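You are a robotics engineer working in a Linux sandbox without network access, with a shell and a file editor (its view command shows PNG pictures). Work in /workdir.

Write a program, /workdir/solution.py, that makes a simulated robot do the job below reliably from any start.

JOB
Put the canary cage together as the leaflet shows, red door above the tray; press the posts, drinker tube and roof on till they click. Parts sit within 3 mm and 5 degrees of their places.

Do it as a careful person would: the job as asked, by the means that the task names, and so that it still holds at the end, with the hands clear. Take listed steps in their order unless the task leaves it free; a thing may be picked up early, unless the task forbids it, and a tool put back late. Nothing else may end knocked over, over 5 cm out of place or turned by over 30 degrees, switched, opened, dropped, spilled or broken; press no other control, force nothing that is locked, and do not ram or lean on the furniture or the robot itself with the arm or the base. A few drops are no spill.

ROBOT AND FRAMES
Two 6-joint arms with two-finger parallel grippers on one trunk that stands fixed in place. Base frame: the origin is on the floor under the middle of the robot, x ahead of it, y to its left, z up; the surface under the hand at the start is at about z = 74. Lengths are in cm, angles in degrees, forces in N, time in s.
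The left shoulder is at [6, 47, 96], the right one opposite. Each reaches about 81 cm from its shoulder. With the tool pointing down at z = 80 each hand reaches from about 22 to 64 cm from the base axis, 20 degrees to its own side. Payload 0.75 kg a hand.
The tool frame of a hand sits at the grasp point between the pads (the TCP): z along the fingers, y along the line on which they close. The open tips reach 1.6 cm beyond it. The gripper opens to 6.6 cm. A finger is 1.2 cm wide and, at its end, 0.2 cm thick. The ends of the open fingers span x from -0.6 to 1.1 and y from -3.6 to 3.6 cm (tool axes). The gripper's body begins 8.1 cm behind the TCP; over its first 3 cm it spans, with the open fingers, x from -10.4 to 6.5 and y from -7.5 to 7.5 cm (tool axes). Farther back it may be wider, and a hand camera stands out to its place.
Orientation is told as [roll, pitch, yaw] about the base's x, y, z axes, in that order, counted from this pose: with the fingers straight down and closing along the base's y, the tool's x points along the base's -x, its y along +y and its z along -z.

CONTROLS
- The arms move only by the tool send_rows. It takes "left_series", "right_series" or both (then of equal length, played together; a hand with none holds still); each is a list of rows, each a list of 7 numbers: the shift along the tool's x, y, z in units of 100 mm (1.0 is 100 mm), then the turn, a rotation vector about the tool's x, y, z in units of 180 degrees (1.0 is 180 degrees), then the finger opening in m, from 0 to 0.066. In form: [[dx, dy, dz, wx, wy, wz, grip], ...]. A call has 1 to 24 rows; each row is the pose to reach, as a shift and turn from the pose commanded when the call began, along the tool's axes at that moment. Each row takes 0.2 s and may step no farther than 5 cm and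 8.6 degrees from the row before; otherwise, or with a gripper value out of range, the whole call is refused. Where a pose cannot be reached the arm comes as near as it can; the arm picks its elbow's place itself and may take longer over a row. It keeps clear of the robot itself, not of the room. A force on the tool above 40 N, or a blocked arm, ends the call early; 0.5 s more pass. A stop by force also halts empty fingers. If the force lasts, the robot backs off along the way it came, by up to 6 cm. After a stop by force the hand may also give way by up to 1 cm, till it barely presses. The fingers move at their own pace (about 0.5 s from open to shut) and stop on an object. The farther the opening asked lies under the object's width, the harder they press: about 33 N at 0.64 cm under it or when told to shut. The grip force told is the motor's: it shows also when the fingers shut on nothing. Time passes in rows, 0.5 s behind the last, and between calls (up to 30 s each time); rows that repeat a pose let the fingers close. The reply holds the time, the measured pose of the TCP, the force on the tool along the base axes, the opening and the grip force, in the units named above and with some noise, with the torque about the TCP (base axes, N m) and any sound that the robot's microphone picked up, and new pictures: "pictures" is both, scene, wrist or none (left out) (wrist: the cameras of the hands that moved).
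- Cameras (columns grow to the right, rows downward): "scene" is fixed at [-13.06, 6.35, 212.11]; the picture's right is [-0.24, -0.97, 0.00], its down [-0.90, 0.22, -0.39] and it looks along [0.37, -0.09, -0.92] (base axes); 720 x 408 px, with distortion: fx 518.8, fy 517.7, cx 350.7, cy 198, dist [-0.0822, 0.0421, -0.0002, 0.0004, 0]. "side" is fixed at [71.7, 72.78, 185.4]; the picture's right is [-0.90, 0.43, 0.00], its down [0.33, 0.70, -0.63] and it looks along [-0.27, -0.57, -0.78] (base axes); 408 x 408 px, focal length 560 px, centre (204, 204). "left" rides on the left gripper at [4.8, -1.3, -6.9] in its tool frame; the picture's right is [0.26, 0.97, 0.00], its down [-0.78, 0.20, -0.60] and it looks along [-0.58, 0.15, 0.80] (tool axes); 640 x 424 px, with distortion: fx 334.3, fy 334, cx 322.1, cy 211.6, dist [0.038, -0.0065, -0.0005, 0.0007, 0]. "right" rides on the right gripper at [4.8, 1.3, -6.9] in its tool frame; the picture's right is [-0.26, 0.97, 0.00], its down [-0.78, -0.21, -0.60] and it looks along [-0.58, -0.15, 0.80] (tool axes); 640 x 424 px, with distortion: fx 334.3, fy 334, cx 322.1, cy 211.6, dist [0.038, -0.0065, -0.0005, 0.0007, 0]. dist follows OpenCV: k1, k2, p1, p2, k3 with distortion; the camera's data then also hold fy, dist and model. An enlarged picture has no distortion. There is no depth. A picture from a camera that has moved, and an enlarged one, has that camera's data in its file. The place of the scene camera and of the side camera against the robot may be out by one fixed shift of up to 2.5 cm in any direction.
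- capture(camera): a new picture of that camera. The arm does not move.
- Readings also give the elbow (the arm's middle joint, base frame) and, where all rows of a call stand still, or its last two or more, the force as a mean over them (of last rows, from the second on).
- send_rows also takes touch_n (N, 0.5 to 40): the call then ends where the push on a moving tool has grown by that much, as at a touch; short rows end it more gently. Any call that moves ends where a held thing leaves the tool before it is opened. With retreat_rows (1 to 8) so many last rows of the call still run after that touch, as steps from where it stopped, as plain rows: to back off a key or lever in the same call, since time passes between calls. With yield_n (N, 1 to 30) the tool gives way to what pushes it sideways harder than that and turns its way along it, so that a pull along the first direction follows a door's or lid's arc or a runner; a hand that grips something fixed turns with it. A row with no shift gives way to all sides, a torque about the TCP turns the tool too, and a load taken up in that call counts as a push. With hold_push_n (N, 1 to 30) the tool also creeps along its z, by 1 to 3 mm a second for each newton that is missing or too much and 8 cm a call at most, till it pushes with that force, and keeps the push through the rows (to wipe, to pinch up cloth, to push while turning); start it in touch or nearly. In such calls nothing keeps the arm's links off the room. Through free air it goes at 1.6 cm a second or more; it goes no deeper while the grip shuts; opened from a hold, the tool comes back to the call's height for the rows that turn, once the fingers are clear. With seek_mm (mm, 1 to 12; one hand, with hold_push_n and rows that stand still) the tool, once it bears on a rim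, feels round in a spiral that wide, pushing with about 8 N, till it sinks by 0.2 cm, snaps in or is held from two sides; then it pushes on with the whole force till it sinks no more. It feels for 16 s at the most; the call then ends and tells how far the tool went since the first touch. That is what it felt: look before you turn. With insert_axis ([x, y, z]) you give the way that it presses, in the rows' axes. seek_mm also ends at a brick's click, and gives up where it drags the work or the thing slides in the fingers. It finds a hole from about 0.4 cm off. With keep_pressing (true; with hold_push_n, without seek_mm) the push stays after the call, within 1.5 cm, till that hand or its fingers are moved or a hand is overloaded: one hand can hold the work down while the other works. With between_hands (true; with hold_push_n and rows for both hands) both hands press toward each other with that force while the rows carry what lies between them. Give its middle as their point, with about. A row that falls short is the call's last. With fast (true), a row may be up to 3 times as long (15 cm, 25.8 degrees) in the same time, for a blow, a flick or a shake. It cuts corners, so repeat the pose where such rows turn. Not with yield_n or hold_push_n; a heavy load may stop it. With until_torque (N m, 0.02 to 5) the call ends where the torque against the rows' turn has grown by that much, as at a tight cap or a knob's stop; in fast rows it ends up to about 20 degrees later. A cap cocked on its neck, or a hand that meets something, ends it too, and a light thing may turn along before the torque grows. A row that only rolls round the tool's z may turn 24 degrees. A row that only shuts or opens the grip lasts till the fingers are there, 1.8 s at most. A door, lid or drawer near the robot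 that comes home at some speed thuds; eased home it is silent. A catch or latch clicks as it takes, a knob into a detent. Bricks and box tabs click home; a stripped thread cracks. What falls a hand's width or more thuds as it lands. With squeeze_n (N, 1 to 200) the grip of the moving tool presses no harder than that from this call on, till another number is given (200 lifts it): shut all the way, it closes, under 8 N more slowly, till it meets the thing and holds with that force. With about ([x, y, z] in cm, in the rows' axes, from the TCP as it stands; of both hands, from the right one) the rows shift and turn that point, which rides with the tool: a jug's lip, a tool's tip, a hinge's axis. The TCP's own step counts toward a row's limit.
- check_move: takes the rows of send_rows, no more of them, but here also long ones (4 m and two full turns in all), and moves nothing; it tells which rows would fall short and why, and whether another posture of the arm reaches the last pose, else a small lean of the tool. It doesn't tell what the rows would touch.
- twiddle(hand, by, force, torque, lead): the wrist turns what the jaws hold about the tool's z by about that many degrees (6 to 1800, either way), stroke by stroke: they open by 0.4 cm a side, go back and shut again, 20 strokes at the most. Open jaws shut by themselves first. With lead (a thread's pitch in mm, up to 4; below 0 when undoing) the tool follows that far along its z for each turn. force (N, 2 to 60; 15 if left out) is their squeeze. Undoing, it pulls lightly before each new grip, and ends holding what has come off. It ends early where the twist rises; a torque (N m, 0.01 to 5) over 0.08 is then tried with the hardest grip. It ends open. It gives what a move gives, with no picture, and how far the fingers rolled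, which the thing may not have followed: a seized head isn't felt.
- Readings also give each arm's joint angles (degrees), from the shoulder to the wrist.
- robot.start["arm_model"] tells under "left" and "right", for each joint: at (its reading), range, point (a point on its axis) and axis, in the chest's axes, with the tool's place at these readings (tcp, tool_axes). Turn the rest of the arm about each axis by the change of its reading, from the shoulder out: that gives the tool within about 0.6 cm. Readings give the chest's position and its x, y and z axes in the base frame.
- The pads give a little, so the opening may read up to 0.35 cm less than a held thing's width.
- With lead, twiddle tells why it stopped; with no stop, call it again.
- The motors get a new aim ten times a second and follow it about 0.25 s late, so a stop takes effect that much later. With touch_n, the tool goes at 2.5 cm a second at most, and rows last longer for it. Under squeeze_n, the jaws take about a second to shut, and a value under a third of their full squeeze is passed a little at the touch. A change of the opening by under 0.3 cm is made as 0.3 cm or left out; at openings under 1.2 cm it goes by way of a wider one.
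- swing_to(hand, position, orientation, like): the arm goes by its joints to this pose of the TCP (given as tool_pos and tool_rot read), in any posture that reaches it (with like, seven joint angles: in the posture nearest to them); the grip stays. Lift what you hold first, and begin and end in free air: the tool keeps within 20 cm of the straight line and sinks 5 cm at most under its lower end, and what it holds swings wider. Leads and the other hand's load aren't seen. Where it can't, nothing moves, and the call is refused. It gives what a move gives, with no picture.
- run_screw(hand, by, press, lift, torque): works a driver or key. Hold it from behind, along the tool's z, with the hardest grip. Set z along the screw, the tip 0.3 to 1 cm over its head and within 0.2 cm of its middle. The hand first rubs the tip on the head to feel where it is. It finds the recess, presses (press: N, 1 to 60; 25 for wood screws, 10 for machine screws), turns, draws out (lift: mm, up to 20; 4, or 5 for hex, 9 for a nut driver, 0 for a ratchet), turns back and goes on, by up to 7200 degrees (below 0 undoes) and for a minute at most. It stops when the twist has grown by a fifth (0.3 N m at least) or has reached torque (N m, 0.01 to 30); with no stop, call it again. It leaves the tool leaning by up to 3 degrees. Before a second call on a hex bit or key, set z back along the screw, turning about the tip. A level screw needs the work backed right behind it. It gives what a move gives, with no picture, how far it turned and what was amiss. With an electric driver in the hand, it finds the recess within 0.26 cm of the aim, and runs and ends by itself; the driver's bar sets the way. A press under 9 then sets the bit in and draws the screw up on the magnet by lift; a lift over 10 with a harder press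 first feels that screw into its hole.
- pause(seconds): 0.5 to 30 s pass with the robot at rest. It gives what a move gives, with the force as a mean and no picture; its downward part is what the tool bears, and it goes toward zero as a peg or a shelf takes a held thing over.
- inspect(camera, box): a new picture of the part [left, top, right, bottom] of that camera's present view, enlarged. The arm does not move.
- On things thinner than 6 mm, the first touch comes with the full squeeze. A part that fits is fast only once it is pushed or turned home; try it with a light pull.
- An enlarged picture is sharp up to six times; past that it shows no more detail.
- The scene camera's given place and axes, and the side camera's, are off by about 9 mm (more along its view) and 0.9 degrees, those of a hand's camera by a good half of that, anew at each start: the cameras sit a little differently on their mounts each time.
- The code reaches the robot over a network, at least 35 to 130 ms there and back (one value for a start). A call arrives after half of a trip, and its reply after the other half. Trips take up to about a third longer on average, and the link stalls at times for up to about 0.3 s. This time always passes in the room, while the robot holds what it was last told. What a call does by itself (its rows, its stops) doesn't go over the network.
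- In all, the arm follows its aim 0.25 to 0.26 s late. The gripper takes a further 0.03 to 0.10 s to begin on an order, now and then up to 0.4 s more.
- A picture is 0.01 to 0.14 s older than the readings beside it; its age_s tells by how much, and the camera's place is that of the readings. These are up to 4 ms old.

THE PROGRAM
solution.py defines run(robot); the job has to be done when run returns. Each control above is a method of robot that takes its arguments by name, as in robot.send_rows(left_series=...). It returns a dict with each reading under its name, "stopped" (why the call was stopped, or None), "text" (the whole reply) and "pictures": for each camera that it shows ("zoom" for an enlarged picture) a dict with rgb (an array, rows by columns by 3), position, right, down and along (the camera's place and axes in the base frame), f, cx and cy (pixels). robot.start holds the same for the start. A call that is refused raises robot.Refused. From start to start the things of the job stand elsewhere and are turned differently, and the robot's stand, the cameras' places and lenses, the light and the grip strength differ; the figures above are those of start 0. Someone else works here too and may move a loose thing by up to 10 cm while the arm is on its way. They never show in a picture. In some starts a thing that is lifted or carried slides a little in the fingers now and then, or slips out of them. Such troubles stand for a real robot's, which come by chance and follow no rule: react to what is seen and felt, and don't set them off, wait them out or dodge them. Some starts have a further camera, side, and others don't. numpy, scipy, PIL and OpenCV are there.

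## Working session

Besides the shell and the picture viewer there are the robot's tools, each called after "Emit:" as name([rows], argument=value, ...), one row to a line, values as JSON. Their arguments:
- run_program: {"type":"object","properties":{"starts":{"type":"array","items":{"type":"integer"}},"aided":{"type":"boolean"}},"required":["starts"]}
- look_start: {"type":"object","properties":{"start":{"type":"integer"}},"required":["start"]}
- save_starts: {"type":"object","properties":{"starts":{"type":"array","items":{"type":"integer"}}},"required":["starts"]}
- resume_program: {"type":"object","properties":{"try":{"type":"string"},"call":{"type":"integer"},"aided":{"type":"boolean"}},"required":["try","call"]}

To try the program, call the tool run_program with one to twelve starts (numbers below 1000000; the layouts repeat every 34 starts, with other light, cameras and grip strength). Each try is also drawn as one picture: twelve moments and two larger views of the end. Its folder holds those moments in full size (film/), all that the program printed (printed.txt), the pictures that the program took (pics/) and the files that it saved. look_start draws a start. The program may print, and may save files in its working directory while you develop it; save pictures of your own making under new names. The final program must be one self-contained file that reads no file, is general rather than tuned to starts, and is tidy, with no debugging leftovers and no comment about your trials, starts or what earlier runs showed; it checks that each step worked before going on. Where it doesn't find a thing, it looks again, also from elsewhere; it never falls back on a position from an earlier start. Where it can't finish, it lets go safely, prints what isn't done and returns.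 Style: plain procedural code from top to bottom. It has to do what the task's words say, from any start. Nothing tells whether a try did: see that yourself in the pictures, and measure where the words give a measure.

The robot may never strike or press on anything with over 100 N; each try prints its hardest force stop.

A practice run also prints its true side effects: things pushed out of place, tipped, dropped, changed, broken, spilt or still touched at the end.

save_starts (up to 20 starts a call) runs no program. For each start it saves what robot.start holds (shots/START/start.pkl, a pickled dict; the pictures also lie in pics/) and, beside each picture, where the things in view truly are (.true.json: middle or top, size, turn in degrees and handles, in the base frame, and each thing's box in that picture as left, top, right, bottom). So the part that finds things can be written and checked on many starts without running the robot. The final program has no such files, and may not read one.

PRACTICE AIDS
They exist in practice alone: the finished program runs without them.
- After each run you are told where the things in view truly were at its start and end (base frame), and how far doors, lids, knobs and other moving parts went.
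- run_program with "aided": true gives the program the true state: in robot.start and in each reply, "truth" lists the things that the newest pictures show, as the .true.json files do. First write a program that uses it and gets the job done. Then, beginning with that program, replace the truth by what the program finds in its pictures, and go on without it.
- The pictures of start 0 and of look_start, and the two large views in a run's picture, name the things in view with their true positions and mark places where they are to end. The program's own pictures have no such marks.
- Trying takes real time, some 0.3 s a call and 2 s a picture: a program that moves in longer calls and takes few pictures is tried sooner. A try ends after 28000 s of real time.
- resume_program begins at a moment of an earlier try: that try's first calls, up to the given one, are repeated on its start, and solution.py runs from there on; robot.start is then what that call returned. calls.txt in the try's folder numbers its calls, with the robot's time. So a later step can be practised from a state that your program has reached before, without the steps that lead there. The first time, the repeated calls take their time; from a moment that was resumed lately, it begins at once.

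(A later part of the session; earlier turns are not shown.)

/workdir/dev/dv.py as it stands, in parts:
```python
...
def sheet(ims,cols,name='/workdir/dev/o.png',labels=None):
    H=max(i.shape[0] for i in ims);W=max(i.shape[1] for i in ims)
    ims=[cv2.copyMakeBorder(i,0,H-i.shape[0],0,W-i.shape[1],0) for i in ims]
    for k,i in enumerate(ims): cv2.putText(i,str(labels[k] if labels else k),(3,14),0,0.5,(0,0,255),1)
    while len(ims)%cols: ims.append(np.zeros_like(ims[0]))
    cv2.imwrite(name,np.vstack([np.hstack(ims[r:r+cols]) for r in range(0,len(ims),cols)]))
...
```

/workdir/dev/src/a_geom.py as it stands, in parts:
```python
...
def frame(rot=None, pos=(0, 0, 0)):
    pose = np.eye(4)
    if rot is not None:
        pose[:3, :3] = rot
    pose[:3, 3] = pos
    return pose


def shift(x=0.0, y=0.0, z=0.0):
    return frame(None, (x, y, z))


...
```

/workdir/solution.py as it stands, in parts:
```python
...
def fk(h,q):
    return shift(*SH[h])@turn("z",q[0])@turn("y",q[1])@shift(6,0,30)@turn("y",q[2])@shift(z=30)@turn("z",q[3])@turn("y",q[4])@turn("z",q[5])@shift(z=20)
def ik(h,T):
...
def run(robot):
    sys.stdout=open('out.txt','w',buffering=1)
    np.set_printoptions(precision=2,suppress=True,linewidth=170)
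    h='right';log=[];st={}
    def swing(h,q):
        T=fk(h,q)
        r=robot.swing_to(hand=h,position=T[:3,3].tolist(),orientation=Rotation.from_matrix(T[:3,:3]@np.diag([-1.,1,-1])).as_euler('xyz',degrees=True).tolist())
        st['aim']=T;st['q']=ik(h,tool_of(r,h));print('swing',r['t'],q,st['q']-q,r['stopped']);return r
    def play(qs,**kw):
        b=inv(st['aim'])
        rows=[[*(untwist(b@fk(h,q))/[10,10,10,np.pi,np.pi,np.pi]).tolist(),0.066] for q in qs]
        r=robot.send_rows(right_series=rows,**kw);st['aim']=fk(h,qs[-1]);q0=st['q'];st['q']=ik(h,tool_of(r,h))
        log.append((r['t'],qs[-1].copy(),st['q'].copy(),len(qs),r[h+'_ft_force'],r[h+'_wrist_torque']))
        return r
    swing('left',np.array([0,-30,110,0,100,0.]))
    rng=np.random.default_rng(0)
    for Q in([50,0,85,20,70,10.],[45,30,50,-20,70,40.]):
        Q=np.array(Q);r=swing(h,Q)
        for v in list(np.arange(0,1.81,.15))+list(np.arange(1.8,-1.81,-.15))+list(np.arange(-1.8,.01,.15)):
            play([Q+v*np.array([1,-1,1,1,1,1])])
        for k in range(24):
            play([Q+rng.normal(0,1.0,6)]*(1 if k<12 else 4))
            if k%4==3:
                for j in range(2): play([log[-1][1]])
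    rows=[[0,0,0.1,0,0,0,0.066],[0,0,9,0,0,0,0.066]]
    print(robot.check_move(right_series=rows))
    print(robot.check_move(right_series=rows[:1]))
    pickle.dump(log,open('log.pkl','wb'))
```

Emit:
run_program(starts=[24,7], aided=true)

```text
start 24: the program ran to its end; ended at 160 s after 179 calls; force stops 0; side effects: none; picture: runs/009_start24/film.png
truly, at the start (base frame, cm): cage base middle [39.6, -5.4, 76.3], turned -93.0 degrees; dirt tray middle [29.0, 29.5, 75.0], turned -92.0 degrees; floor grille middle [29.8, -40.8, 75.1], turned -90.0 degrees; door panel middle [58.6, 27.0, 81.5], turned -113.0 degrees; clip panel middle [61.4, 25.8, 81.5], turned 67.0 degrees; end panel middle [56.1, 35.9, 81.5], turned -113.0 degrees; end panel middle [50.5, 22.6, 81.5], turned -113.0 degrees; perch middle [37.8, -31.5, 75.8], turned 1.0 degrees; perch middle [41.4, -31.5, 75.8], turned 1.0 degrees; cuttlebone middle [50.8, -16.4, 77.5], turned -86.0 degrees; seed feeder middle [36.2, -58.5, 76.0], turned -127.0 degrees; seed feeder middle [27.3, -55.7, 76.0], turned -156.0 degrees; drinker foot middle [31.4, 12.9, 76.1], turned -70.0 degrees; corner post middle [54.1, 8.0, 83.0], turned -78.0 degrees; corner post middle [55.2, 3.1, 83.0], turned -78.0 degrees; corner post middle [56.3, -1.8, 83.0], turned -78.0 degrees
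truly, at the end (base frame, cm): cage base middle [39.6, -5.4, 76.3], turned -93.0 degrees; dirt tray middle [29.0, 29.5, 75.0], turned -92.0 degrees; floor grille middle [29.8, -40.8, 75.1], turned -90.0 degrees; door panel middle [58.6, 27.0, 81.5], turned -113.0 degrees; clip panel middle [61.4, 25.8, 81.5], turned 67.0 degrees; end panel middle [56.1, 35.9, 81.5], turned -113.0 degrees; end panel middle [50.5, 22.6, 81.5], turned -113.0 degrees; perch middle [37.8, -31.5, 75.8], turned 1.0 degrees; perch middle [41.4, -31.5, 75.8], turned 1.0 degrees; cuttlebone middle [50.8, -16.4, 77.5], turned -86.0 degrees; seed feeder middle [36.2, -58.5, 76.0], turned -127.0 degrees; seed feeder middle [27.3, -55.7, 76.0], turned -156.0 degrees; drinker foot middle [31.4, 12.9, 76.1], turned -70.0 degrees; corner post middle [54.1, 8.0, 83.0], turned -78.0 degrees; corner post middle [55.2, 3.1, 83.0], turned -78.0 degrees; corner post middle [56.3, -1.8, 83.0], turned -78.0 degrees

start 7: the program ran to its end; ended at 159 s after 179 calls; force stops 0; side effects: none; picture: runs/009_start7/film.png
truly, at the start (base frame, cm): cage base middle [45.7, -2.2, 76.3], turned -96.0 degrees; dirt tray middle [35.5, 33.8, 75.0], turned -91.0 degrees; floor grille middle [34.2, -28.1, 75.1], turned -90.0 degrees; door panel middle [54.1, 28.8, 81.5], turned -93.0 degrees; clip panel middle [57.1, 28.6, 81.5], turned 87.0 degrees; end panel middle [48.7, 36.3, 81.5], turned -93.0 degrees; end panel middle [47.9, 21.9, 81.5], turned -93.0 degrees; perch middle [42.4, -23.7, 75.8], turned 1.0 degrees; perch middle [46.0, -23.7, 75.8], turned 1.0 degrees; cuttlebone middle [51.3, -44.0, 77.5], turned 83.0 degrees; seed feeder middle [40.0, -42.8, 76.0], turned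 -166.0 degrees; seed feeder middle [40.5, -55.6, 76.0], turned 35.0 degrees; drinker foot middle [31.8, 13.9, 76.1], turned -106.0 degrees; corner post middle [58.9, 10.1, 83.0], turned -82.0 degrees; corner post middle [59.6, 5.2, 83.0], turned -82.0 degrees; corner post middle [60.3, 0.2, 83.0], turned -82.0 degrees
truly, at the end (base frame, cm): cage base middle [45.7, -2.2, 76.3], turned -96.0 degrees; dirt tray middle [35.5, 33.8, 75.0], turned -91.0 degrees; floor grille middle [34.2, -28.1, 75.1], turned -90.0 degrees; door panel middle [54.1, 28.8, 81.5], turned -93.0 degrees; clip panel middle [57.1, 28.6, 81.5], turned 87.0 degrees; end panel middle [48.7, 36.3, 81.5], turned -93.0 degrees; end panel middle [47.9, 21.9, 81.5], turned -93.0 degrees; perch middle [42.4, -23.7, 75.8], turned 1.0 degrees; perch middle [46.0, -23.7, 75.8], turned 1.0 degrees; cuttlebone middle [51.3, -44.0, 77.5], turned 83.0 degrees; seed feeder middle [40.0, -42.8, 76.0], turned -166.0 degrees; seed feeder middle [40.5, -55.6, 76.0], turned 35.0 degrees; drinker foot middle [31.8, 13.9, 76.1], turned -106.0 degrees; corner post middle [58.9, 10.1, 83.0], turned -82.0 degrees; corner post middle [59.6, 5.2, 83.0], turned -82.0 degrees; corner post middle [60.3, 0.2, 83.0], turned -82.0 degrees
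```

```bash
cd /workdir; cat runs/009_start24/out.txt | cut -c1-700; cat > dev/plot.py <<'E'
import numpy as np,cv2
def plot(series,w=630,h=300,ylim=None,title=''):
    im=np.full((h,w,3),255,'u1');cols=[(0,0,200),(200,0,0),(0,140,0),(0,0,0),(200,0,200),(0,160,200)]
    X=np.concatenate([s[0] for s in series]);Y=np.concatenate([s[1] for s in series])
    y0,y1=ylim or (Y.min(),Y.max());x0,x1=X.min(),X.max()
    f=lambda x,y:(int(30+(x-x0)/(x1-x0+1e-9)*(w-40)),int(h-10-(y-y0)/(y1-y0+1e-9)*(h-20)))
    st=10**np.floor(np.log10((y1-y0)/2));st*=1 if (y1-y0)/st<10 else 2
    for y in np.arange(np.ceil(y0/st)*st,y1,st):
        cv2.line(im,f(x0,y),f(x1,y),(220,220,220),1);cv2.putText(im,'%.2g'%round(y,6),(0,f(x0,y)[1]),0,.35,(0,0,0),1)
    for (x,y),c in zip(series,cols*3):
        P=[f(a,b) for a,b in zip(x,y)]
        for a,b in zip(P,P[1:]): cv2.line(im,a,b,c,1)
        for a in P: cv2.circle(im,a,2,c,-1)
    cv2.putText(im,title,(40,12),0,.45,(0,0,0),1)
    return im
E
cat > dev/t.py <<'E'
import sys; sys.path.insert(0,'dev')
from dv import *
from plot import plot
ims=[]
for j in range(6):
  for run,k in(('009_start24',0),('009_start24',1),('009_start7',1)):
    L=pickle.load(open(f'runs/{run}/log.pkl','rb'));n=len(L)//2;L=L[k*n:k*n+n]
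    C=np.array([l[1] for l in L]);Q=np.array([l[2] for l in L]);x=np.arange(n)
    ims.append(plot([(x,C[:,j]-C[0,j]),(x,Q[:,j]-C[0,j]),(x,C[:,j]-Q[:,j])],h=240,ylim=(-2.2,2.2),title=f'{run} pose{k} q{j+1}'))
sheet(ims,3,labels=['']*18)
E
python3 dev/t.py
```

```text
swing 1.8 [  0. -30. 110.   0. 100.   0.] [-0.43  0.54  0.12  0.2  -0.26 -0.69] None
swing 3.1 [50.  0. 85. 20. 70. 10.] [ 0.35  1.43 -0.05 -0.46  0.34  0.69] None
swing 82.2 [ 45.  30.  50. -20.  70.  40.] [ 0.23  0.57  1.03  0.34  0.24 -0.42] None
{'stopped': None, 'text': 'right hand would fall short: row 2 (row 2: the arm is stretched; short by 75.0 cm and 0.0 degrees; no clear posture reaches the last pose from here)', 'right hand would fall short': 'row 2 (row 2: the arm is stretched; short by 75.0 cm and 0.0 degrees; no clear posture reaches the last pose from here)', 'truth': [{'name': 'cage base', 'centre': [39.6, -5.4, 76.3], 'size': [22.8, 14.8, 4.6], 'yaw': -93.0, 'tilt': 0, 'foot_top_z': [74.0, 78.6]}, {'name': 'dirt tray', 'centre': [29.0, 29.5, 75.0], 'size': [18.0, 14.8, 2.0], 'yaw': -92.0, 'tilt': 0, 'foot_top_z': [74.0, 76.0]}, {'name': 'floor grille', 'centre': [29.8, -40.8, 75.1], 'size': [17.8, 10.2, 2.2], 'yaw': -9
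{'stopped': None, 'text': 'every row is in reach', 'every row is in reach': '', 'truth': [{'name': 'cage base', 'centre': [39.6, -5.4, 76.3], 'size': [22.8, 14.8, 4.6], 'yaw': -93.0, 'tilt': 0, 'foot_top_z': [74.0, 78.6]}, {'name': 'dirt tray', 'centre': [29.0, 29.5, 75.0], 'size': [18.0, 14.8, 2.0], 'yaw': -92.0, 'tilt': 0, 'foot_top_z': [74.0, 76.0]}, {'name': 'floor grille', 'centre': [29.8, -40.8, 75.1], 'size': [17.8, 10.2, 2.2], 'yaw': -90.0, 'tilt': 0, 'foot_top_z': [74.0, 76.2]}, {'name': 'door panel', 'centre': [58.6, 27.0, 81.5], 'size': [19.0, 1.6, 13.9], 'yaw': -113.0, 'tilt': 2, 'foot_top_z': [74.6, 88.5]}, {'name': 'clip panel', 'centre': [61.4, 25.8, 81.5], 'size': [19.0, 1.9,
```

View /workdir/dev/o.png

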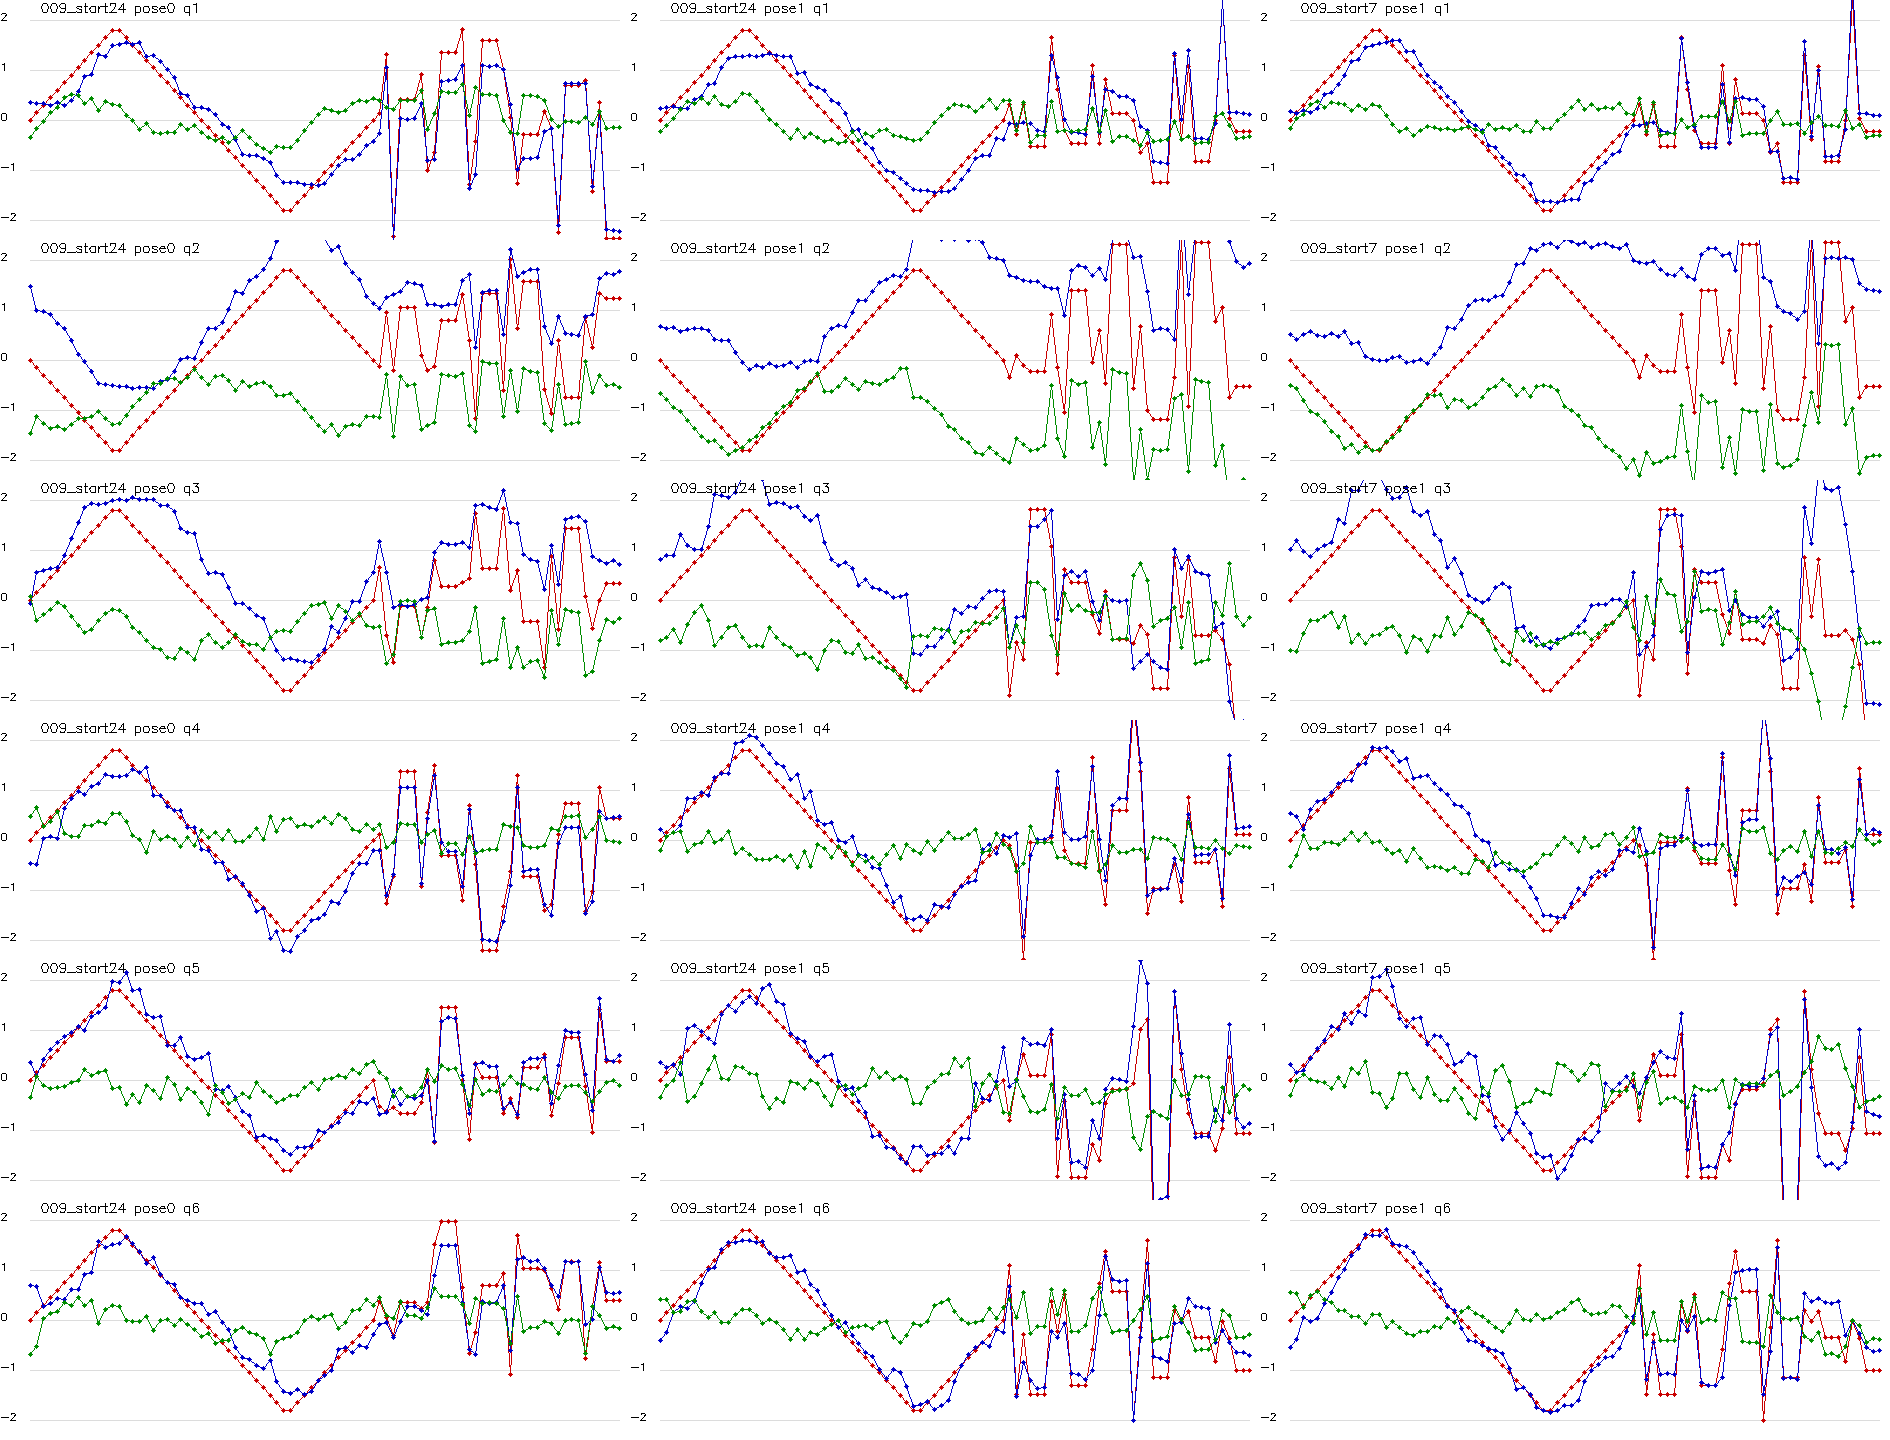

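```bash
cd /workdir; cat > dev/t.py <<'E'
import sys; sys.path.insert(0,'dev'); sys.path.insert(0,'.')
from dv import *
from plot import plot
from solution import fk
ims=[]
for run,k in(('009_start24',0),('009_start7',0),('009_start24',1),('009_start7',1)):
    L=pickle.load(open(f'runs/{run}/log.pkl','rb'));n=len(L)//2;L=L[k*n:k*n+n]
    C=np.array([l[1] for l in L]);Q=np.array([l[2] for l in L]);x=np.arange(n)
    E=[]
    for c,q in zip(C,Q):
        A,B=fk('right',c),fk('right',q);E.append(np.r_[B[:3,3]-A[:3,3],Rotation.from_matrix(B[:3,:3]@A[:3,:3].T).as_rotvec(degrees=True)])
    E=np.array(E)
    idx=np.r_[6:12,24:37,46:51]
    d=np.diff(C-Q,axis=0)[idx-1];print(run,k,'joint incr sd',d.std(0));print(np.corrcoef(d.T).round(1))
    print(' cart',np.diff(E,axis=0)[idx-1].std(0))
    ims.append(plot([(x,E[:,j]) for j in range(3)],w=950,h=300,title=f'{run} {k} pos'))
    ims.append(plot([(x,E[:,j]) for j in range(3,6)],w=950,h=300,title=f'{run} {k} rot'))
sheet(ims,2,labels=['']*18)
E
python3 dev/t.py
```

```text
009_start24 0 joint incr sd [0.112 0.123 0.161 0.176 0.186 0.183]
[[ 1.   0.  -0.2 -0.6 -0.   0.7]
 [ 0.   1.  -0.7  0.   0.5 -0.2]
 [-0.2 -0.7  1.   0.3 -0.5 -0.2]
 [-0.6  0.   0.3  1.   0.1 -0.6]
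 [-0.   0.5 -0.5  0.1  1.  -0.1]
 [ 0.7 -0.2 -0.2 -0.6 -0.1  1. ]]
 cart [0.075 0.059 0.07  0.149 0.179 0.139]
009_start7 0 joint incr sd [0.095 0.109 0.145 0.132 0.24  0.132]
[[ 1.  -0.5  0.3 -0.6 -0.3  0.3]
 [-0.5  1.  -0.8  0.3  0.4 -0.2]
 [ 0.3 -0.8  1.  -0.2 -0.5 -0.1]
 [-0.6  0.3 -0.2  1.   0.2 -0.3]
 [-0.3  0.4 -0.5  0.2  1.   0.2]
 [ 0.3 -0.2 -0.1 -0.3  0.2  1. ]]
 cart [0.073 0.06  0.057 0.171 0.192 0.121]
009_start24 1 joint incr sd [0.114 0.131 0.194 0.223 0.318 0.148]
[[ 1.   0.3 -0.3 -0.7  0.2  0.5]
 [ 0.3  1.  -0.6 -0.2  0.4 -0. ]
 [-0.3 -0.6  1.   0.1 -0.4  0.1]
 [-0.7 -0.2  0.1  1.  -0.1 -0.4]
 [ 0.2  0.4 -0.4 -0.1  1.  -0. ]
 [ 0.5 -0.   0.1 -0.4 -0.   1. ]]
 cart [0.073 0.097 0.125 0.267 0.26  0.141]
009_start7 1 joint incr sd [0.093 0.148 0.28  0.146 0.318 0.126]
[[ 1.  -0.   0.2 -0.5 -0.3  0.5]
 [-0.   1.  -0.8  0.1  0.6 -0.4]
 [ 0.2 -0.8  1.  -0.3 -0.7  0.6]
 [-0.5  0.1 -0.3  1.   0.1 -0.4]
 [-0.3  0.6 -0.7  0.1  1.  -0.5]
 [ 0.5 -0.4  0.6 -0.4 -0.5  1. ]]
 cart [0.057 0.102 0.107 0.214 0.201 0.127]
```

View /workdir/dev/o.png

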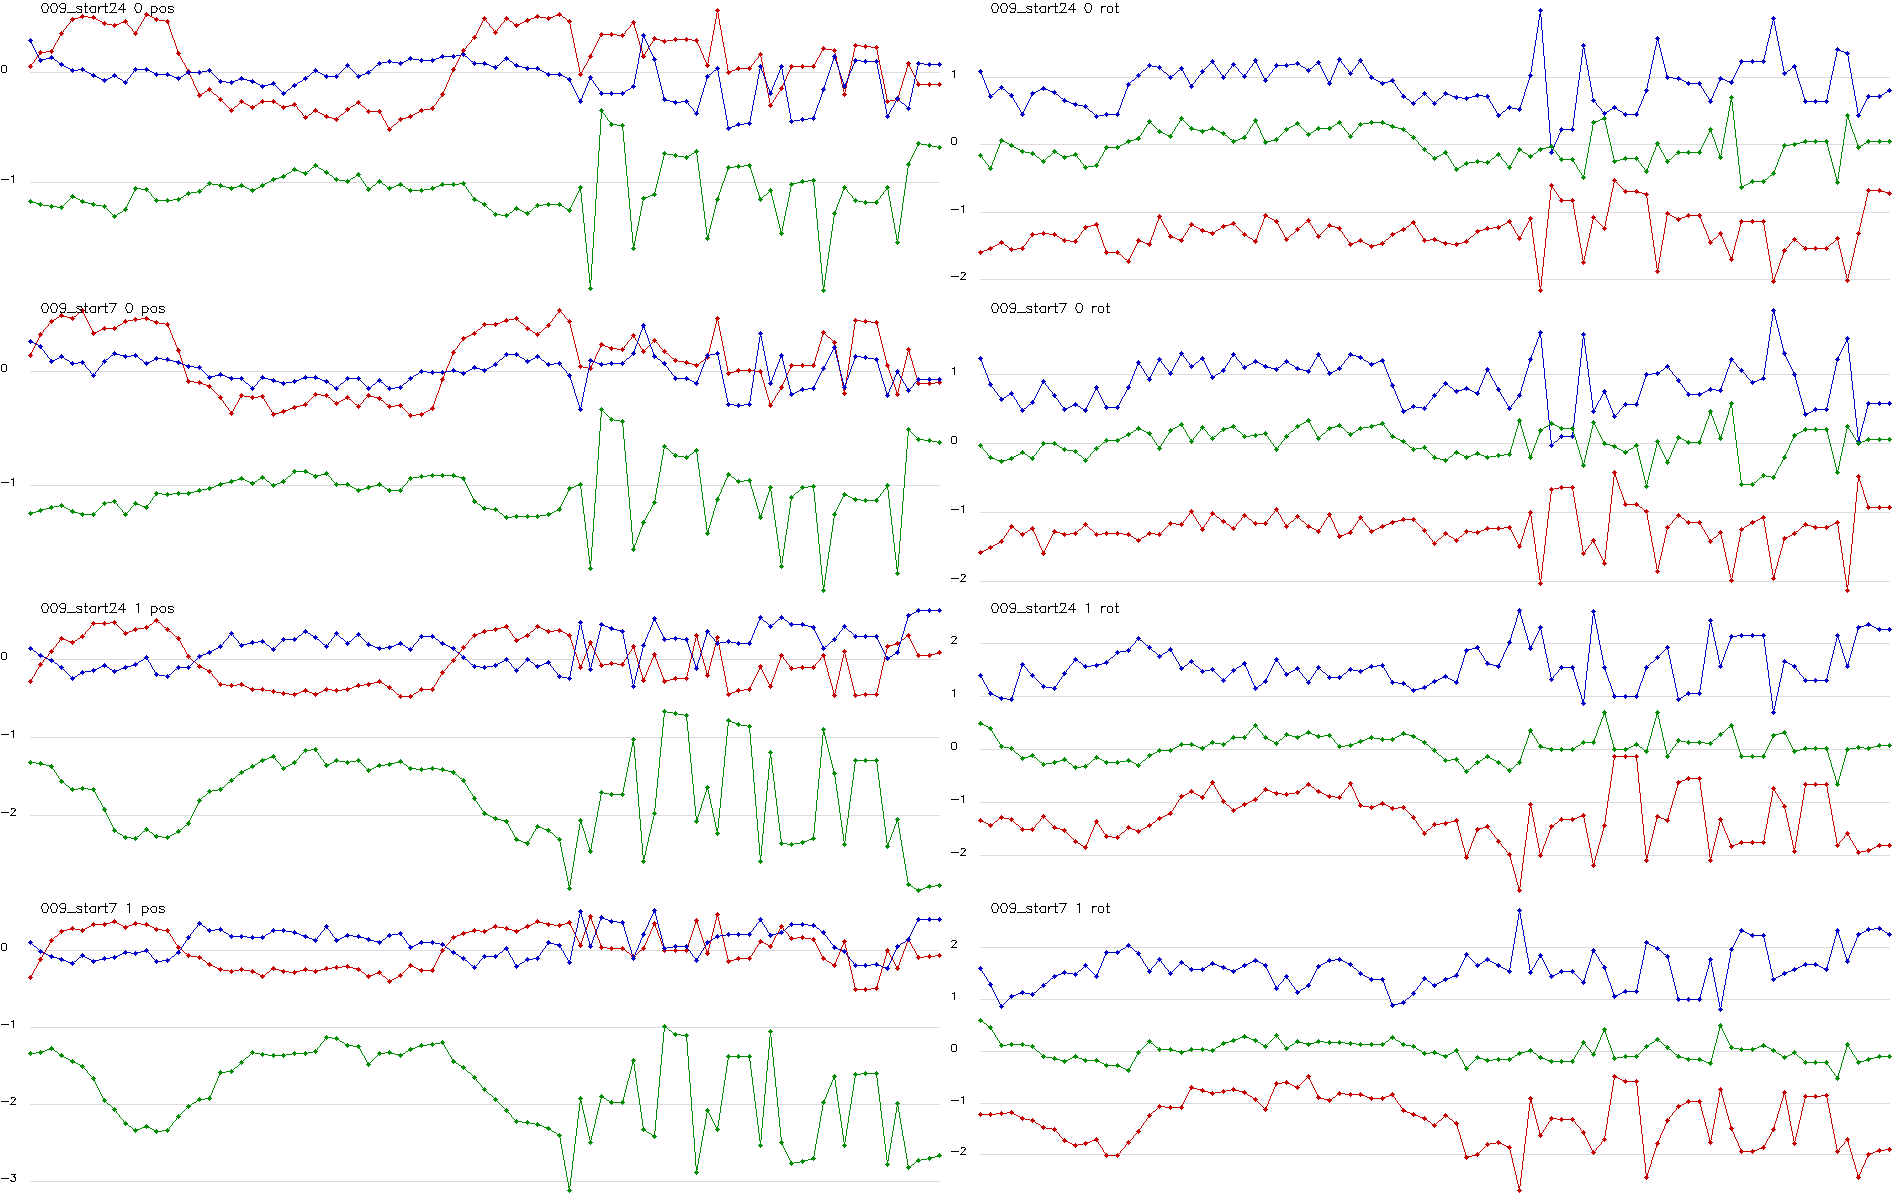

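```bash
cd /workdir; python3 - <<'E'
s=open('solution.py').read()
a=s.index("    rng=np.random.default_rng(0)")
s=s[:a]+'''    Q=np.array([50,0,85,20,70,10.]);r=swing(h,Q);D=np.array([1,1,1,1,1,1.])
    v=1.5;play([Q+v*D]*2)
    for step,n in((0.002,1),(0.008,1),(0.02,1),(0.05,1),(0.008,6),(0.1,0)):
        for k in range(10):
            if n: 
                play([Q+(v+step*(i+1))*D for i in range(n)]);v+=step*n
            else:
                v+=step;play([Q+v*D]*4)
            print(step,n,st['q']-log[-2][2],(fk(h,st['q'])-fk(h,log[-2][2]))[:3,3])
        print()
    # sag over the workspace
    rng=np.random.default_rng(1);sag=[]
    for k in range(14):
        while 1:
            Q=rng.uniform([10,-50,30,-70,20,-90],[70,45,140,70,110,90]);T=fk(h,Q)
            if 103<T[2,3]<125 and 20<T[0,3]<55 and T[2,2]<0: break
        try: swing(h,Q)
        except robot.Refused as e: print(e);continue
        for s_ in(-1,1):
            play([Q+s_*4*D*(i+1)/3 for i in range(3)]);play([Q+s_*4*D*(2-i)/3 for i in range(3)]+[Q]);sag.append((Q,-s_,Q-st['q']))
    pickle.dump(sag,open('sag.pkl','wb'))
    # touch
    T=frame(np.diag([-1.,1,-1]),(24,-22,80));Q=ik(h,T);swing(h,ik(h,shift(z=25)@T));play([ik(h,shift(z=25-k*2.5)@T) for k in range(1,11)])
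    r=play([ik(h,shift(z=-k*.5)@T) for k in range(1,17)],touch_n=6);print(r['text'])
    for k in range(2):
        r=robot.send_rows(right_series=[[0,0,0,0,0,0,0.066]]*3);print(r['right_tool_pos'],r['right_tool_rot'],r['right_ft_force'])
    r=robot.send_rows(right_series=[[0,0,-.2,0,0,0,0.066],[0,0,-.4,0,0,0,0.066]]);print(r['right_tool_pos'],r['right_tool_rot'],r['right_ft_force'])
    r=robot.send_rows(right_series=[[0,0,.2,0,0,0,0.066],[0,0,.35,0,0,0,0.066]]);print(r['right_tool_pos'],r['right_tool_rot'],r['right_ft_force'])
    r=robot.send_rows(right_series=[[0,0,0,0,0,0,0.066]]*20,hold_push_n=25);print(r['text'])
    r=robot.send_rows(right_series=[[0,0,0,0,0,0,0.066]]*3);print(r['right_tool_pos'],r['right_tool_rot'],r['right_ft_force'])
    r=robot.send_rows(right_series=[[0,0,-.3,0,0,0,0.066],[0,0,-.6,0,0,0,0.066]]);print(r['right_tool_pos'],r['right_tool_rot'],r['right_ft_force'])
'''
open('solution.py','w').write(s)
E
```

```text
(no output)
```

Emit:
run_program(starts=[24])

```text
start 24: the program ran to its end; ended at 186 s after 143 calls; force stops 0; side effects: none; picture: runs/010_start24/film.png
truly, at the start (base frame, cm): cage base middle [39.6, -5.4, 76.3], turned -93.0 degrees; dirt tray middle [29.0, 29.5, 75.0], turned -92.0 degrees; floor grille middle [29.8, -40.8, 75.1], turned -90.0 degrees; door panel middle [58.6, 27.0, 81.5], turned -113.0 degrees; clip panel middle [61.4, 25.8, 81.5], turned 67.0 degrees; end panel middle [56.1, 35.9, 81.5], turned -113.0 degrees; end panel middle [50.5, 22.6, 81.5], turned -113.0 degrees; perch middle [37.8, -31.5, 75.8], turned 1.0 degrees; perch middle [41.4, -31.5, 75.8], turned 1.0 degrees; cuttlebone middle [50.8, -16.4, 77.5], turned -86.0 degrees; seed feeder middle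 [36.2, -58.5, 76.0], turned -127.0 degrees; seed feeder middle [27.3, -55.7, 76.0], turned -156.0 degrees; drinker foot middle [31.4, 12.9, 76.1], turned -70.0 degrees; corner post middle [54.1, 8.0, 83.0], turned -78.0 degrees; corner post middle [55.2, 3.1, 83.0], turned -78.0 degrees; corner post middle [56.3, -1.8, 83.0], turned -78.0 degrees
truly, at the end (base frame, cm): cage base middle [39.6, -5.4, 76.3], turned -93.0 degrees; dirt tray middle [29.0, 29.5, 75.0], turned -92.0 degrees; floor grille middle [29.8, -40.8, 75.1], turned -90.0 degrees; door panel middle [58.6, 27.0, 81.5], turned -113.0 degrees; clip panel middle [61.4, 25.8, 81.5], turned 67.0 degrees; end panel middle [56.1, 35.9, 81.5], turned -113.0 degrees; end panel middle [50.5, 22.6, 81.5], turned -113.0 degrees; perch middle [37.8, -31.5, 75.8], turned 1.0 degrees; perch middle [41.4, -31.5, 75.8], turned 1.0 degrees; cuttlebone middle [50.8, -16.4, 77.5], turned -86.0 degrees; seed feeder middle [36.2, -58.5, 76.0], turned -127.0 degrees; seed feeder middle [27.3, -55.7, 76.0], turned -156.0 degrees; drinker foot middle [31.4, 12.9, 76.1], turned -70.0 degrees; corner post middle [54.1, 8.0, 83.0], turned -78.0 degrees; corner post middle [55.2, 3.1, 83.0], turned -78.0 degrees; corner post middle [56.3, -1.8, 83.0], turned -78.0 degrees
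```

```bash
cd /workdir; grep -v -e '^swing' -e '^left' -e chest -e elbow runs/010_start24/out.txt | cut -c1-330
```

```text
0.002 1 [-0.01 -0.01  0.26  0.07 -0.05 -0.03] [-0.05 -0.04 -0.14]
0.002 1 [ 0.06 -0.02  0.12  0.01 -0.03  0.05] [-0.06  0.   -0.06]
0.002 1 [ 0.01 -0.01  0.03 -0.   -0.02  0.  ] [-0.01 -0.   -0.01]
0.002 1 [ 0.   -0.    0.02  0.   -0.02 -0.01] [-0.   -0.   -0.01]
0.002 1 [-0.02  0.07 -0.08  0.06  0.14 -0.08] [-0.01  0.   -0.01]
0.002 1 [ 0.01 -0.01  0.03 -0.   -0.02  0.  ] [-0.01 -0.   -0.01]
0.002 1 [-0.02  0.02  0.11  0.02 -0.11 -0.07] [ 0.02  0.   -0.07]
0.002 1 [-0.02  0.04 -0.05  0.03  0.1   0.01] [-0.   -0.01 -0.01]
0.002 1 [ 0.01 -0.01  0.03 -0.   -0.02  0.  ] [-0.01  0.   -0.01]
0.002 1 [ 0.   -0.    0.04  0.   -0.04 -0.01] [-0.   -0.   -0.02]

0.008 1 [ 0.01 -0.01  0.01 -0.   -0.01  0.01] [-0.01  0.    0.  ]
0.008 1 [ 0.   -0.    0.02  0.   -0.02 -0.01] [ 0.    0.   -0.01]
0.008 1 [ 0.02  0.03 -0.04 -0.01 -0.    0.02] [-0.    0.02 -0.  ]
0.008 1 [ 0.06  0.15  0.05 -0.11  0.54  0.14] [-0.13 -0.11 -0.22]
0.008 1 [-0.02  0.03 -0.02  0.22 -0.04 -0.09] [-0.02  0.05  0.02]
0.008 1 [ 0.02  0.03  0.02 -0.05 -0.18  0.07] [ 0.04  0.04 -0.02]
0.008 1 [ 0.01  0.02 -0.02 -0.   -0.    0.01] [ 0.    0.01 -0.  ]
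0.008 1 [-0.06 -0.    0.03  0.13 -0.02 -0.1 ] [0.01 0.   0.  ]
0.008 1 [ 0.06 -0.01  0.02 -0.07 -0.16  0.11] [0.01 0.04 0.  ]
0.008 1 [-0.01 -0.02  0.04  0.01 -0.02 -0.02] [-0.   -0.01 -0.01]

0.02 1 [ 0.   -0.    0.02  0.   -0.02 -0.01] [ 0.    0.   -0.01]
0.02 1 [ 0.01 -0.01  0.03 -0.   -0.02  0.  ] [-0.01 -0.   -0.01]
0.02 1 [-0.02  0.09 -0.19  0.15  0.47 -0.16] [-0.09 -0.03  0.02]
0.02 1 [0. 0. 0. 0. 0. 0.] [0. 0. 0.]
0.02 1 [ 0.01 -0.01  0.01 -0.   -0.01  0.01] [-0.01  0.    0.  ]
0.02 1 [-0.01 -0.02  0.07  0.06 -0.18 -0.  ] [ 0.02  0.03 -0.  ]
0.02 1 [ 0.06  0.08 -0.03 -0.08  0.33  0.45] [-0.08 -0.05 -0.08]
0.02 1 [ 0.03  0.05 -0.07 -0.06  0.15  0.01] [-0.02 -0.01 -0.02]
0.02 1 [ 0.07  0.11 -0.01  0.03  0.06  0.1 ] [-0.05  0.04 -0.08]
0.02 1 [ 0.04 -0.05  0.06 -0.03 -0.11 -0.  ] [-0.01  0.01  0.01]

0.05 1 [ 0.03  0.14 -0.03  0.11  0.28  0.04] [-0.09  0.   -0.1 ]
0.05 1 [ 0.05  0.05 -0.   -0.01 -0.06  0.03] [-0.01  0.04 -0.03]
0.05 1 [ 0.04  0.06 -0.03  0.04  0.08 -0.04] [-0.04  0.02 -0.03]
0.05 1 [ 0.08  0.02  0.03  0.01 -0.04 -0.04] [-0.05  0.04 -0.03]
0.05 1 [ 0.05  0.02 -0.03 -0.04 -0.05  0.14] [-0.    0.03 -0.  ]
0.05 1 [0.18 0.34 0.03 0.31 0.35 0.1 ] [-0.24  0.09 -0.27]
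0.05 1 [-0.04  0.01  0.01  0.1  -0.11 -0.11] [0.03 0.03 0.01]
0.05 1 [-0.    0.03 -0.01  0.   -0.01 -0.01] [ 0.01  0.01 -0.01]
0.05 1 [ 0.04 -0.06  0.19 -0.1  -0.12  0.02] [-0.02 -0.03 -0.08]
0.05 1 [ 0.03 -0.01  0.2  -0.01 -0.23  0.05] [ 0.    0.01 -0.1 ]

0.008 6 [-0.01  0.04  0.03  0.43  0.67  0.01] [-0.26 -0.08 -0.06]
0.008 6 [ 0.02  0.05  0.11 -0.01 -0.19  0.05] [ 0.02  0.03 -0.09]
0.008 6 [ 0.01 -0.01  0.03 -0.   -0.02  0.  ] [-0.01 -0.   -0.01]
0.008 6 [-0.01  0.03  0.23  0.06 -0.15 -0.08] [-0.01 -0.01 -0.15]
0.008 6 [ 0.08 -0.06  0.3   0.05  0.39  0.27] [-0.22 -0.14 -0.17]
0.008 6 [ 0.02  0.03 -0.02 -0.   -0.02  0.01] [-0.    0.02 -0.01]
0.008 6 [ 0.1   0.05 -0.02 -0.04 -0.16  0.05] [-0.01  0.08 -0.02]
0.008 6 [ 0.01  0.42 -0.01  0.38  0.46 -0.04] [-0.16  0.03 -0.3 ]
0.008 6 [ 0.08 -0.02  0.03 -0.18 -0.28 -0.01] [ 0.05  0.05 -0.  ]
0.008 6 [ 0.02 -0.01  0.04  0.01  0.11  0.18] [-0.05 -0.03 -0.02]

0.1 0 [ 0.14  0.03 -0.02 -0.05 -0.2  -0.04] [-0.03  0.1   0.  ]
0.1 0 [0.03 0.02 0.05 0.26 0.25 0.32] [-0.15 -0.01 -0.03]
0.1 0 [ 0.02  0.01 -0.01  0.39  0.23 -0.05] [-0.16  0.03  0.03]
0.1 0 [ 0.05  0.05  0.11  0.03 -0.07  0.03] [-0.04  0.02 -0.09]
0.1 0 [ 0.22  0.53 -0.07 -0.12  0.53  0.09] [-0.17  0.02 -0.41]
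0.1 0 [ 0.06 -0.02  0.09  0.14  0.11  0.21] [-0.12 -0.01 -0.03]
0.1 0 [-0.01 -0.01  0.11  0.07 -0.24 -0.02] [ 0.02  0.04 -0.03]
0.1 0 [0.1  0.07 0.11 0.31 0.14 0.02] [-0.19  0.04 -0.09]
0.1 0 [0.02 0.11 0.18 0.04 0.24 0.25] [-0.1  -0.08 -0.2 ]
0.1 0 [ 0.28  0.22  0.26 -0.05  0.01  0.12] [-0.21  0.04 -0.33]

t: 177.9
right_tool_pos: [23.96, -22.21, 76.14]
right_tool_rot: [-0.5, 0.4, -0.5]
right_ft_force: [2.7, 1.1, -2.1]
right_wrist_torque: [-0.02, 0.28, -0.04]
right_gripper_width: 6.61
right_grasp_force: 0.1
right_joint angles: [54.1, 20.1, 0.0, 130.0, 0.1, 30.6, 54.5]
right joints allow a turn about the tool's z of: [40.0, -40.0]
stopped in row 9 (right hand): the force on the tool changed by as much as was asked (hand on the robot's body); the commanded pose now lies on the row's line, as far along as the tool got
[23.97, -22.21, 76.16] [-0.5, 0.4, -0.5] [4.2, 2.6, -2.3]
[23.97, -22.21, 76.16] [-0.5, 0.4, -0.5] [4.5, 2.6, -2.2]
[23.65, -22.68, 80.03] [-1.0, 0.7, -0.6] [0.9, 1.8, -1.7]
[23.97, -22.11, 77.21] [-0.2, 0.2, -0.5] [0.5, 0.1, 0.7]
t: 183.5
right_tool_pos: [24.18, -21.96, 75.84]
right_tool_rot: [0.5, -0.2, -0.6]
right_ft_force: [3.6, -0.5, 12.4]
right_mean force: [2.06, -0.26, 6.58]
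right_wrist_torque: [0.03, 1.05, -0.04]
right_gripper_width: 6.61
right_grasp_force: 0.1
right_joint angles: [53.9, 20.6, 0.0, 130.2, 0.2, 28.7, 54.3]
right hand out of reach, approached as far as the arm can: row 3 (row 3: the arm would meet the robot's body; short by 0.0 cm and 0.0 degrees)
right joints allow a turn about the tool's z of: [40.0, 0.0]
[24.17, -21.98, 75.81] [0.4, -0.2, -0.7] [2.7, -2.7, 11.4]
[23.57, -22.79, 80.48] [-1.6, 1.0, -0.6] [-0.4, -0.7, -3.0]
```

```bash
cd /workdir; ls runs/010_start24/film runs/010_start24/pics; cat runs/010_start24/calls.txt | tail -12 | cut -c1-200; python3 -c "
import pickle
st=pickle.load(open('shots/24/start.pkl','rb'));print(st['text'][:1500]);print(st['arm_model']['right'])"
```

```text
runs/010_start24/film:
00_0s.png
01_17s.png
02_28s.png
03_46s.png
04_62s.png
05_73s.png
06_90s.png
07_101s.png
08_121s.png
09_143s.png
10_160s.png
11_186s.png

runs/010_start24/pics:
000_left.json
000_left.png
000_right.json
000_right.png
000_scene.json
000_scene.png
000_side.json
000_side.png
132 169.3 s send_rows
133 170.7 s send_rows
134 172.8 s swing_to
135 175.4 s send_rows
136 177.9 s send_rows
137 179.1 s send_rows
138 180.3 s send_rows
139 181.3 s send_rows
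140 182.3 s send_rows
141 183.5 s send_rows
142 184.7 s send_rows
143 185.7 s send_rows
t: 0.0
left_tool_pos: [32.96, 12.62, 101.28]
left_tool_rot: [1.0, 0.9, -0.3]
left_ft_force: [1.2, 0.3, 0.2]
left_wrist_torque: [-0.03, -0.03, -0.04]
left_gripper_width: 6.61
left_grasp_force: 0.1
left_joint angles: [51.9, 16.5, 0.0, 77.0, 0.1, 87.9, 51.5]
left_elbow: [14.8, 35.8, 123.1]
right_tool_pos: [32.67, -13.36, 101.06]
right_tool_rot: [-1.0, 0.7, 0.1]
right_ft_force: [0.5, 0.2, 0.2]
right_wrist_torque: [-0.02, 0.04, 0.01]
right_gripper_width: 6.61
right_grasp_force: 0.0
right_joint angles: [51.6, 14.9, 0.0, 79.7, 0.0, 86.6, 51.4]
right_elbow: [14.39, -36.4, 123.5]
chest position: [0.01, -0.02, 95.99]
chest axes: [[1.0, 0.0, 0.0], [0.0, 1.0, 0.0], [0.0, 0.0, 1.0]]
{'at': [51.59, 14.9, 0.0, 79.73, -0.01, 86.63, 51.45], 'range': [[-175.0, 175.0], [-104.0, 70.0], [0.0, 0.0], [2.0, 178.0], [-175.0, 175.0], [-105.0, 126.0], [-175.0, 175.0]], 'point': [[6.0, -47.0, -4.81], [6.0, -47.0, 0.0], [6.0, -47.0, 0.0], [14.37, -36.45, 27.46], [26.75, -20.82, 25.85], [32.94, -13.01, 25.04], [32.8, -13.2, 14.57]], 'axis': [[0.0, 0.0, 1.0], [-0.7836, 0.6212, 0.0], [0.0, 0.0, 0.0], [-0.7836, 0.6212, 0.0], [0.6192, 0.7811, -0.0807], [-0.7836, 0.6212, -0.0002], [-0.0136, -0.0174, -0.9998]], 'slides': [False, False, False, False, False, False, False], 'tcp': [32.68, -13.36, 5.07], 'tool_axes': [[-0.9999, -0.0017, 0.0128], [-0.0019, 0.9998, -0.0174], [-0.0128, -0.0174, -0.9998]]}
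```

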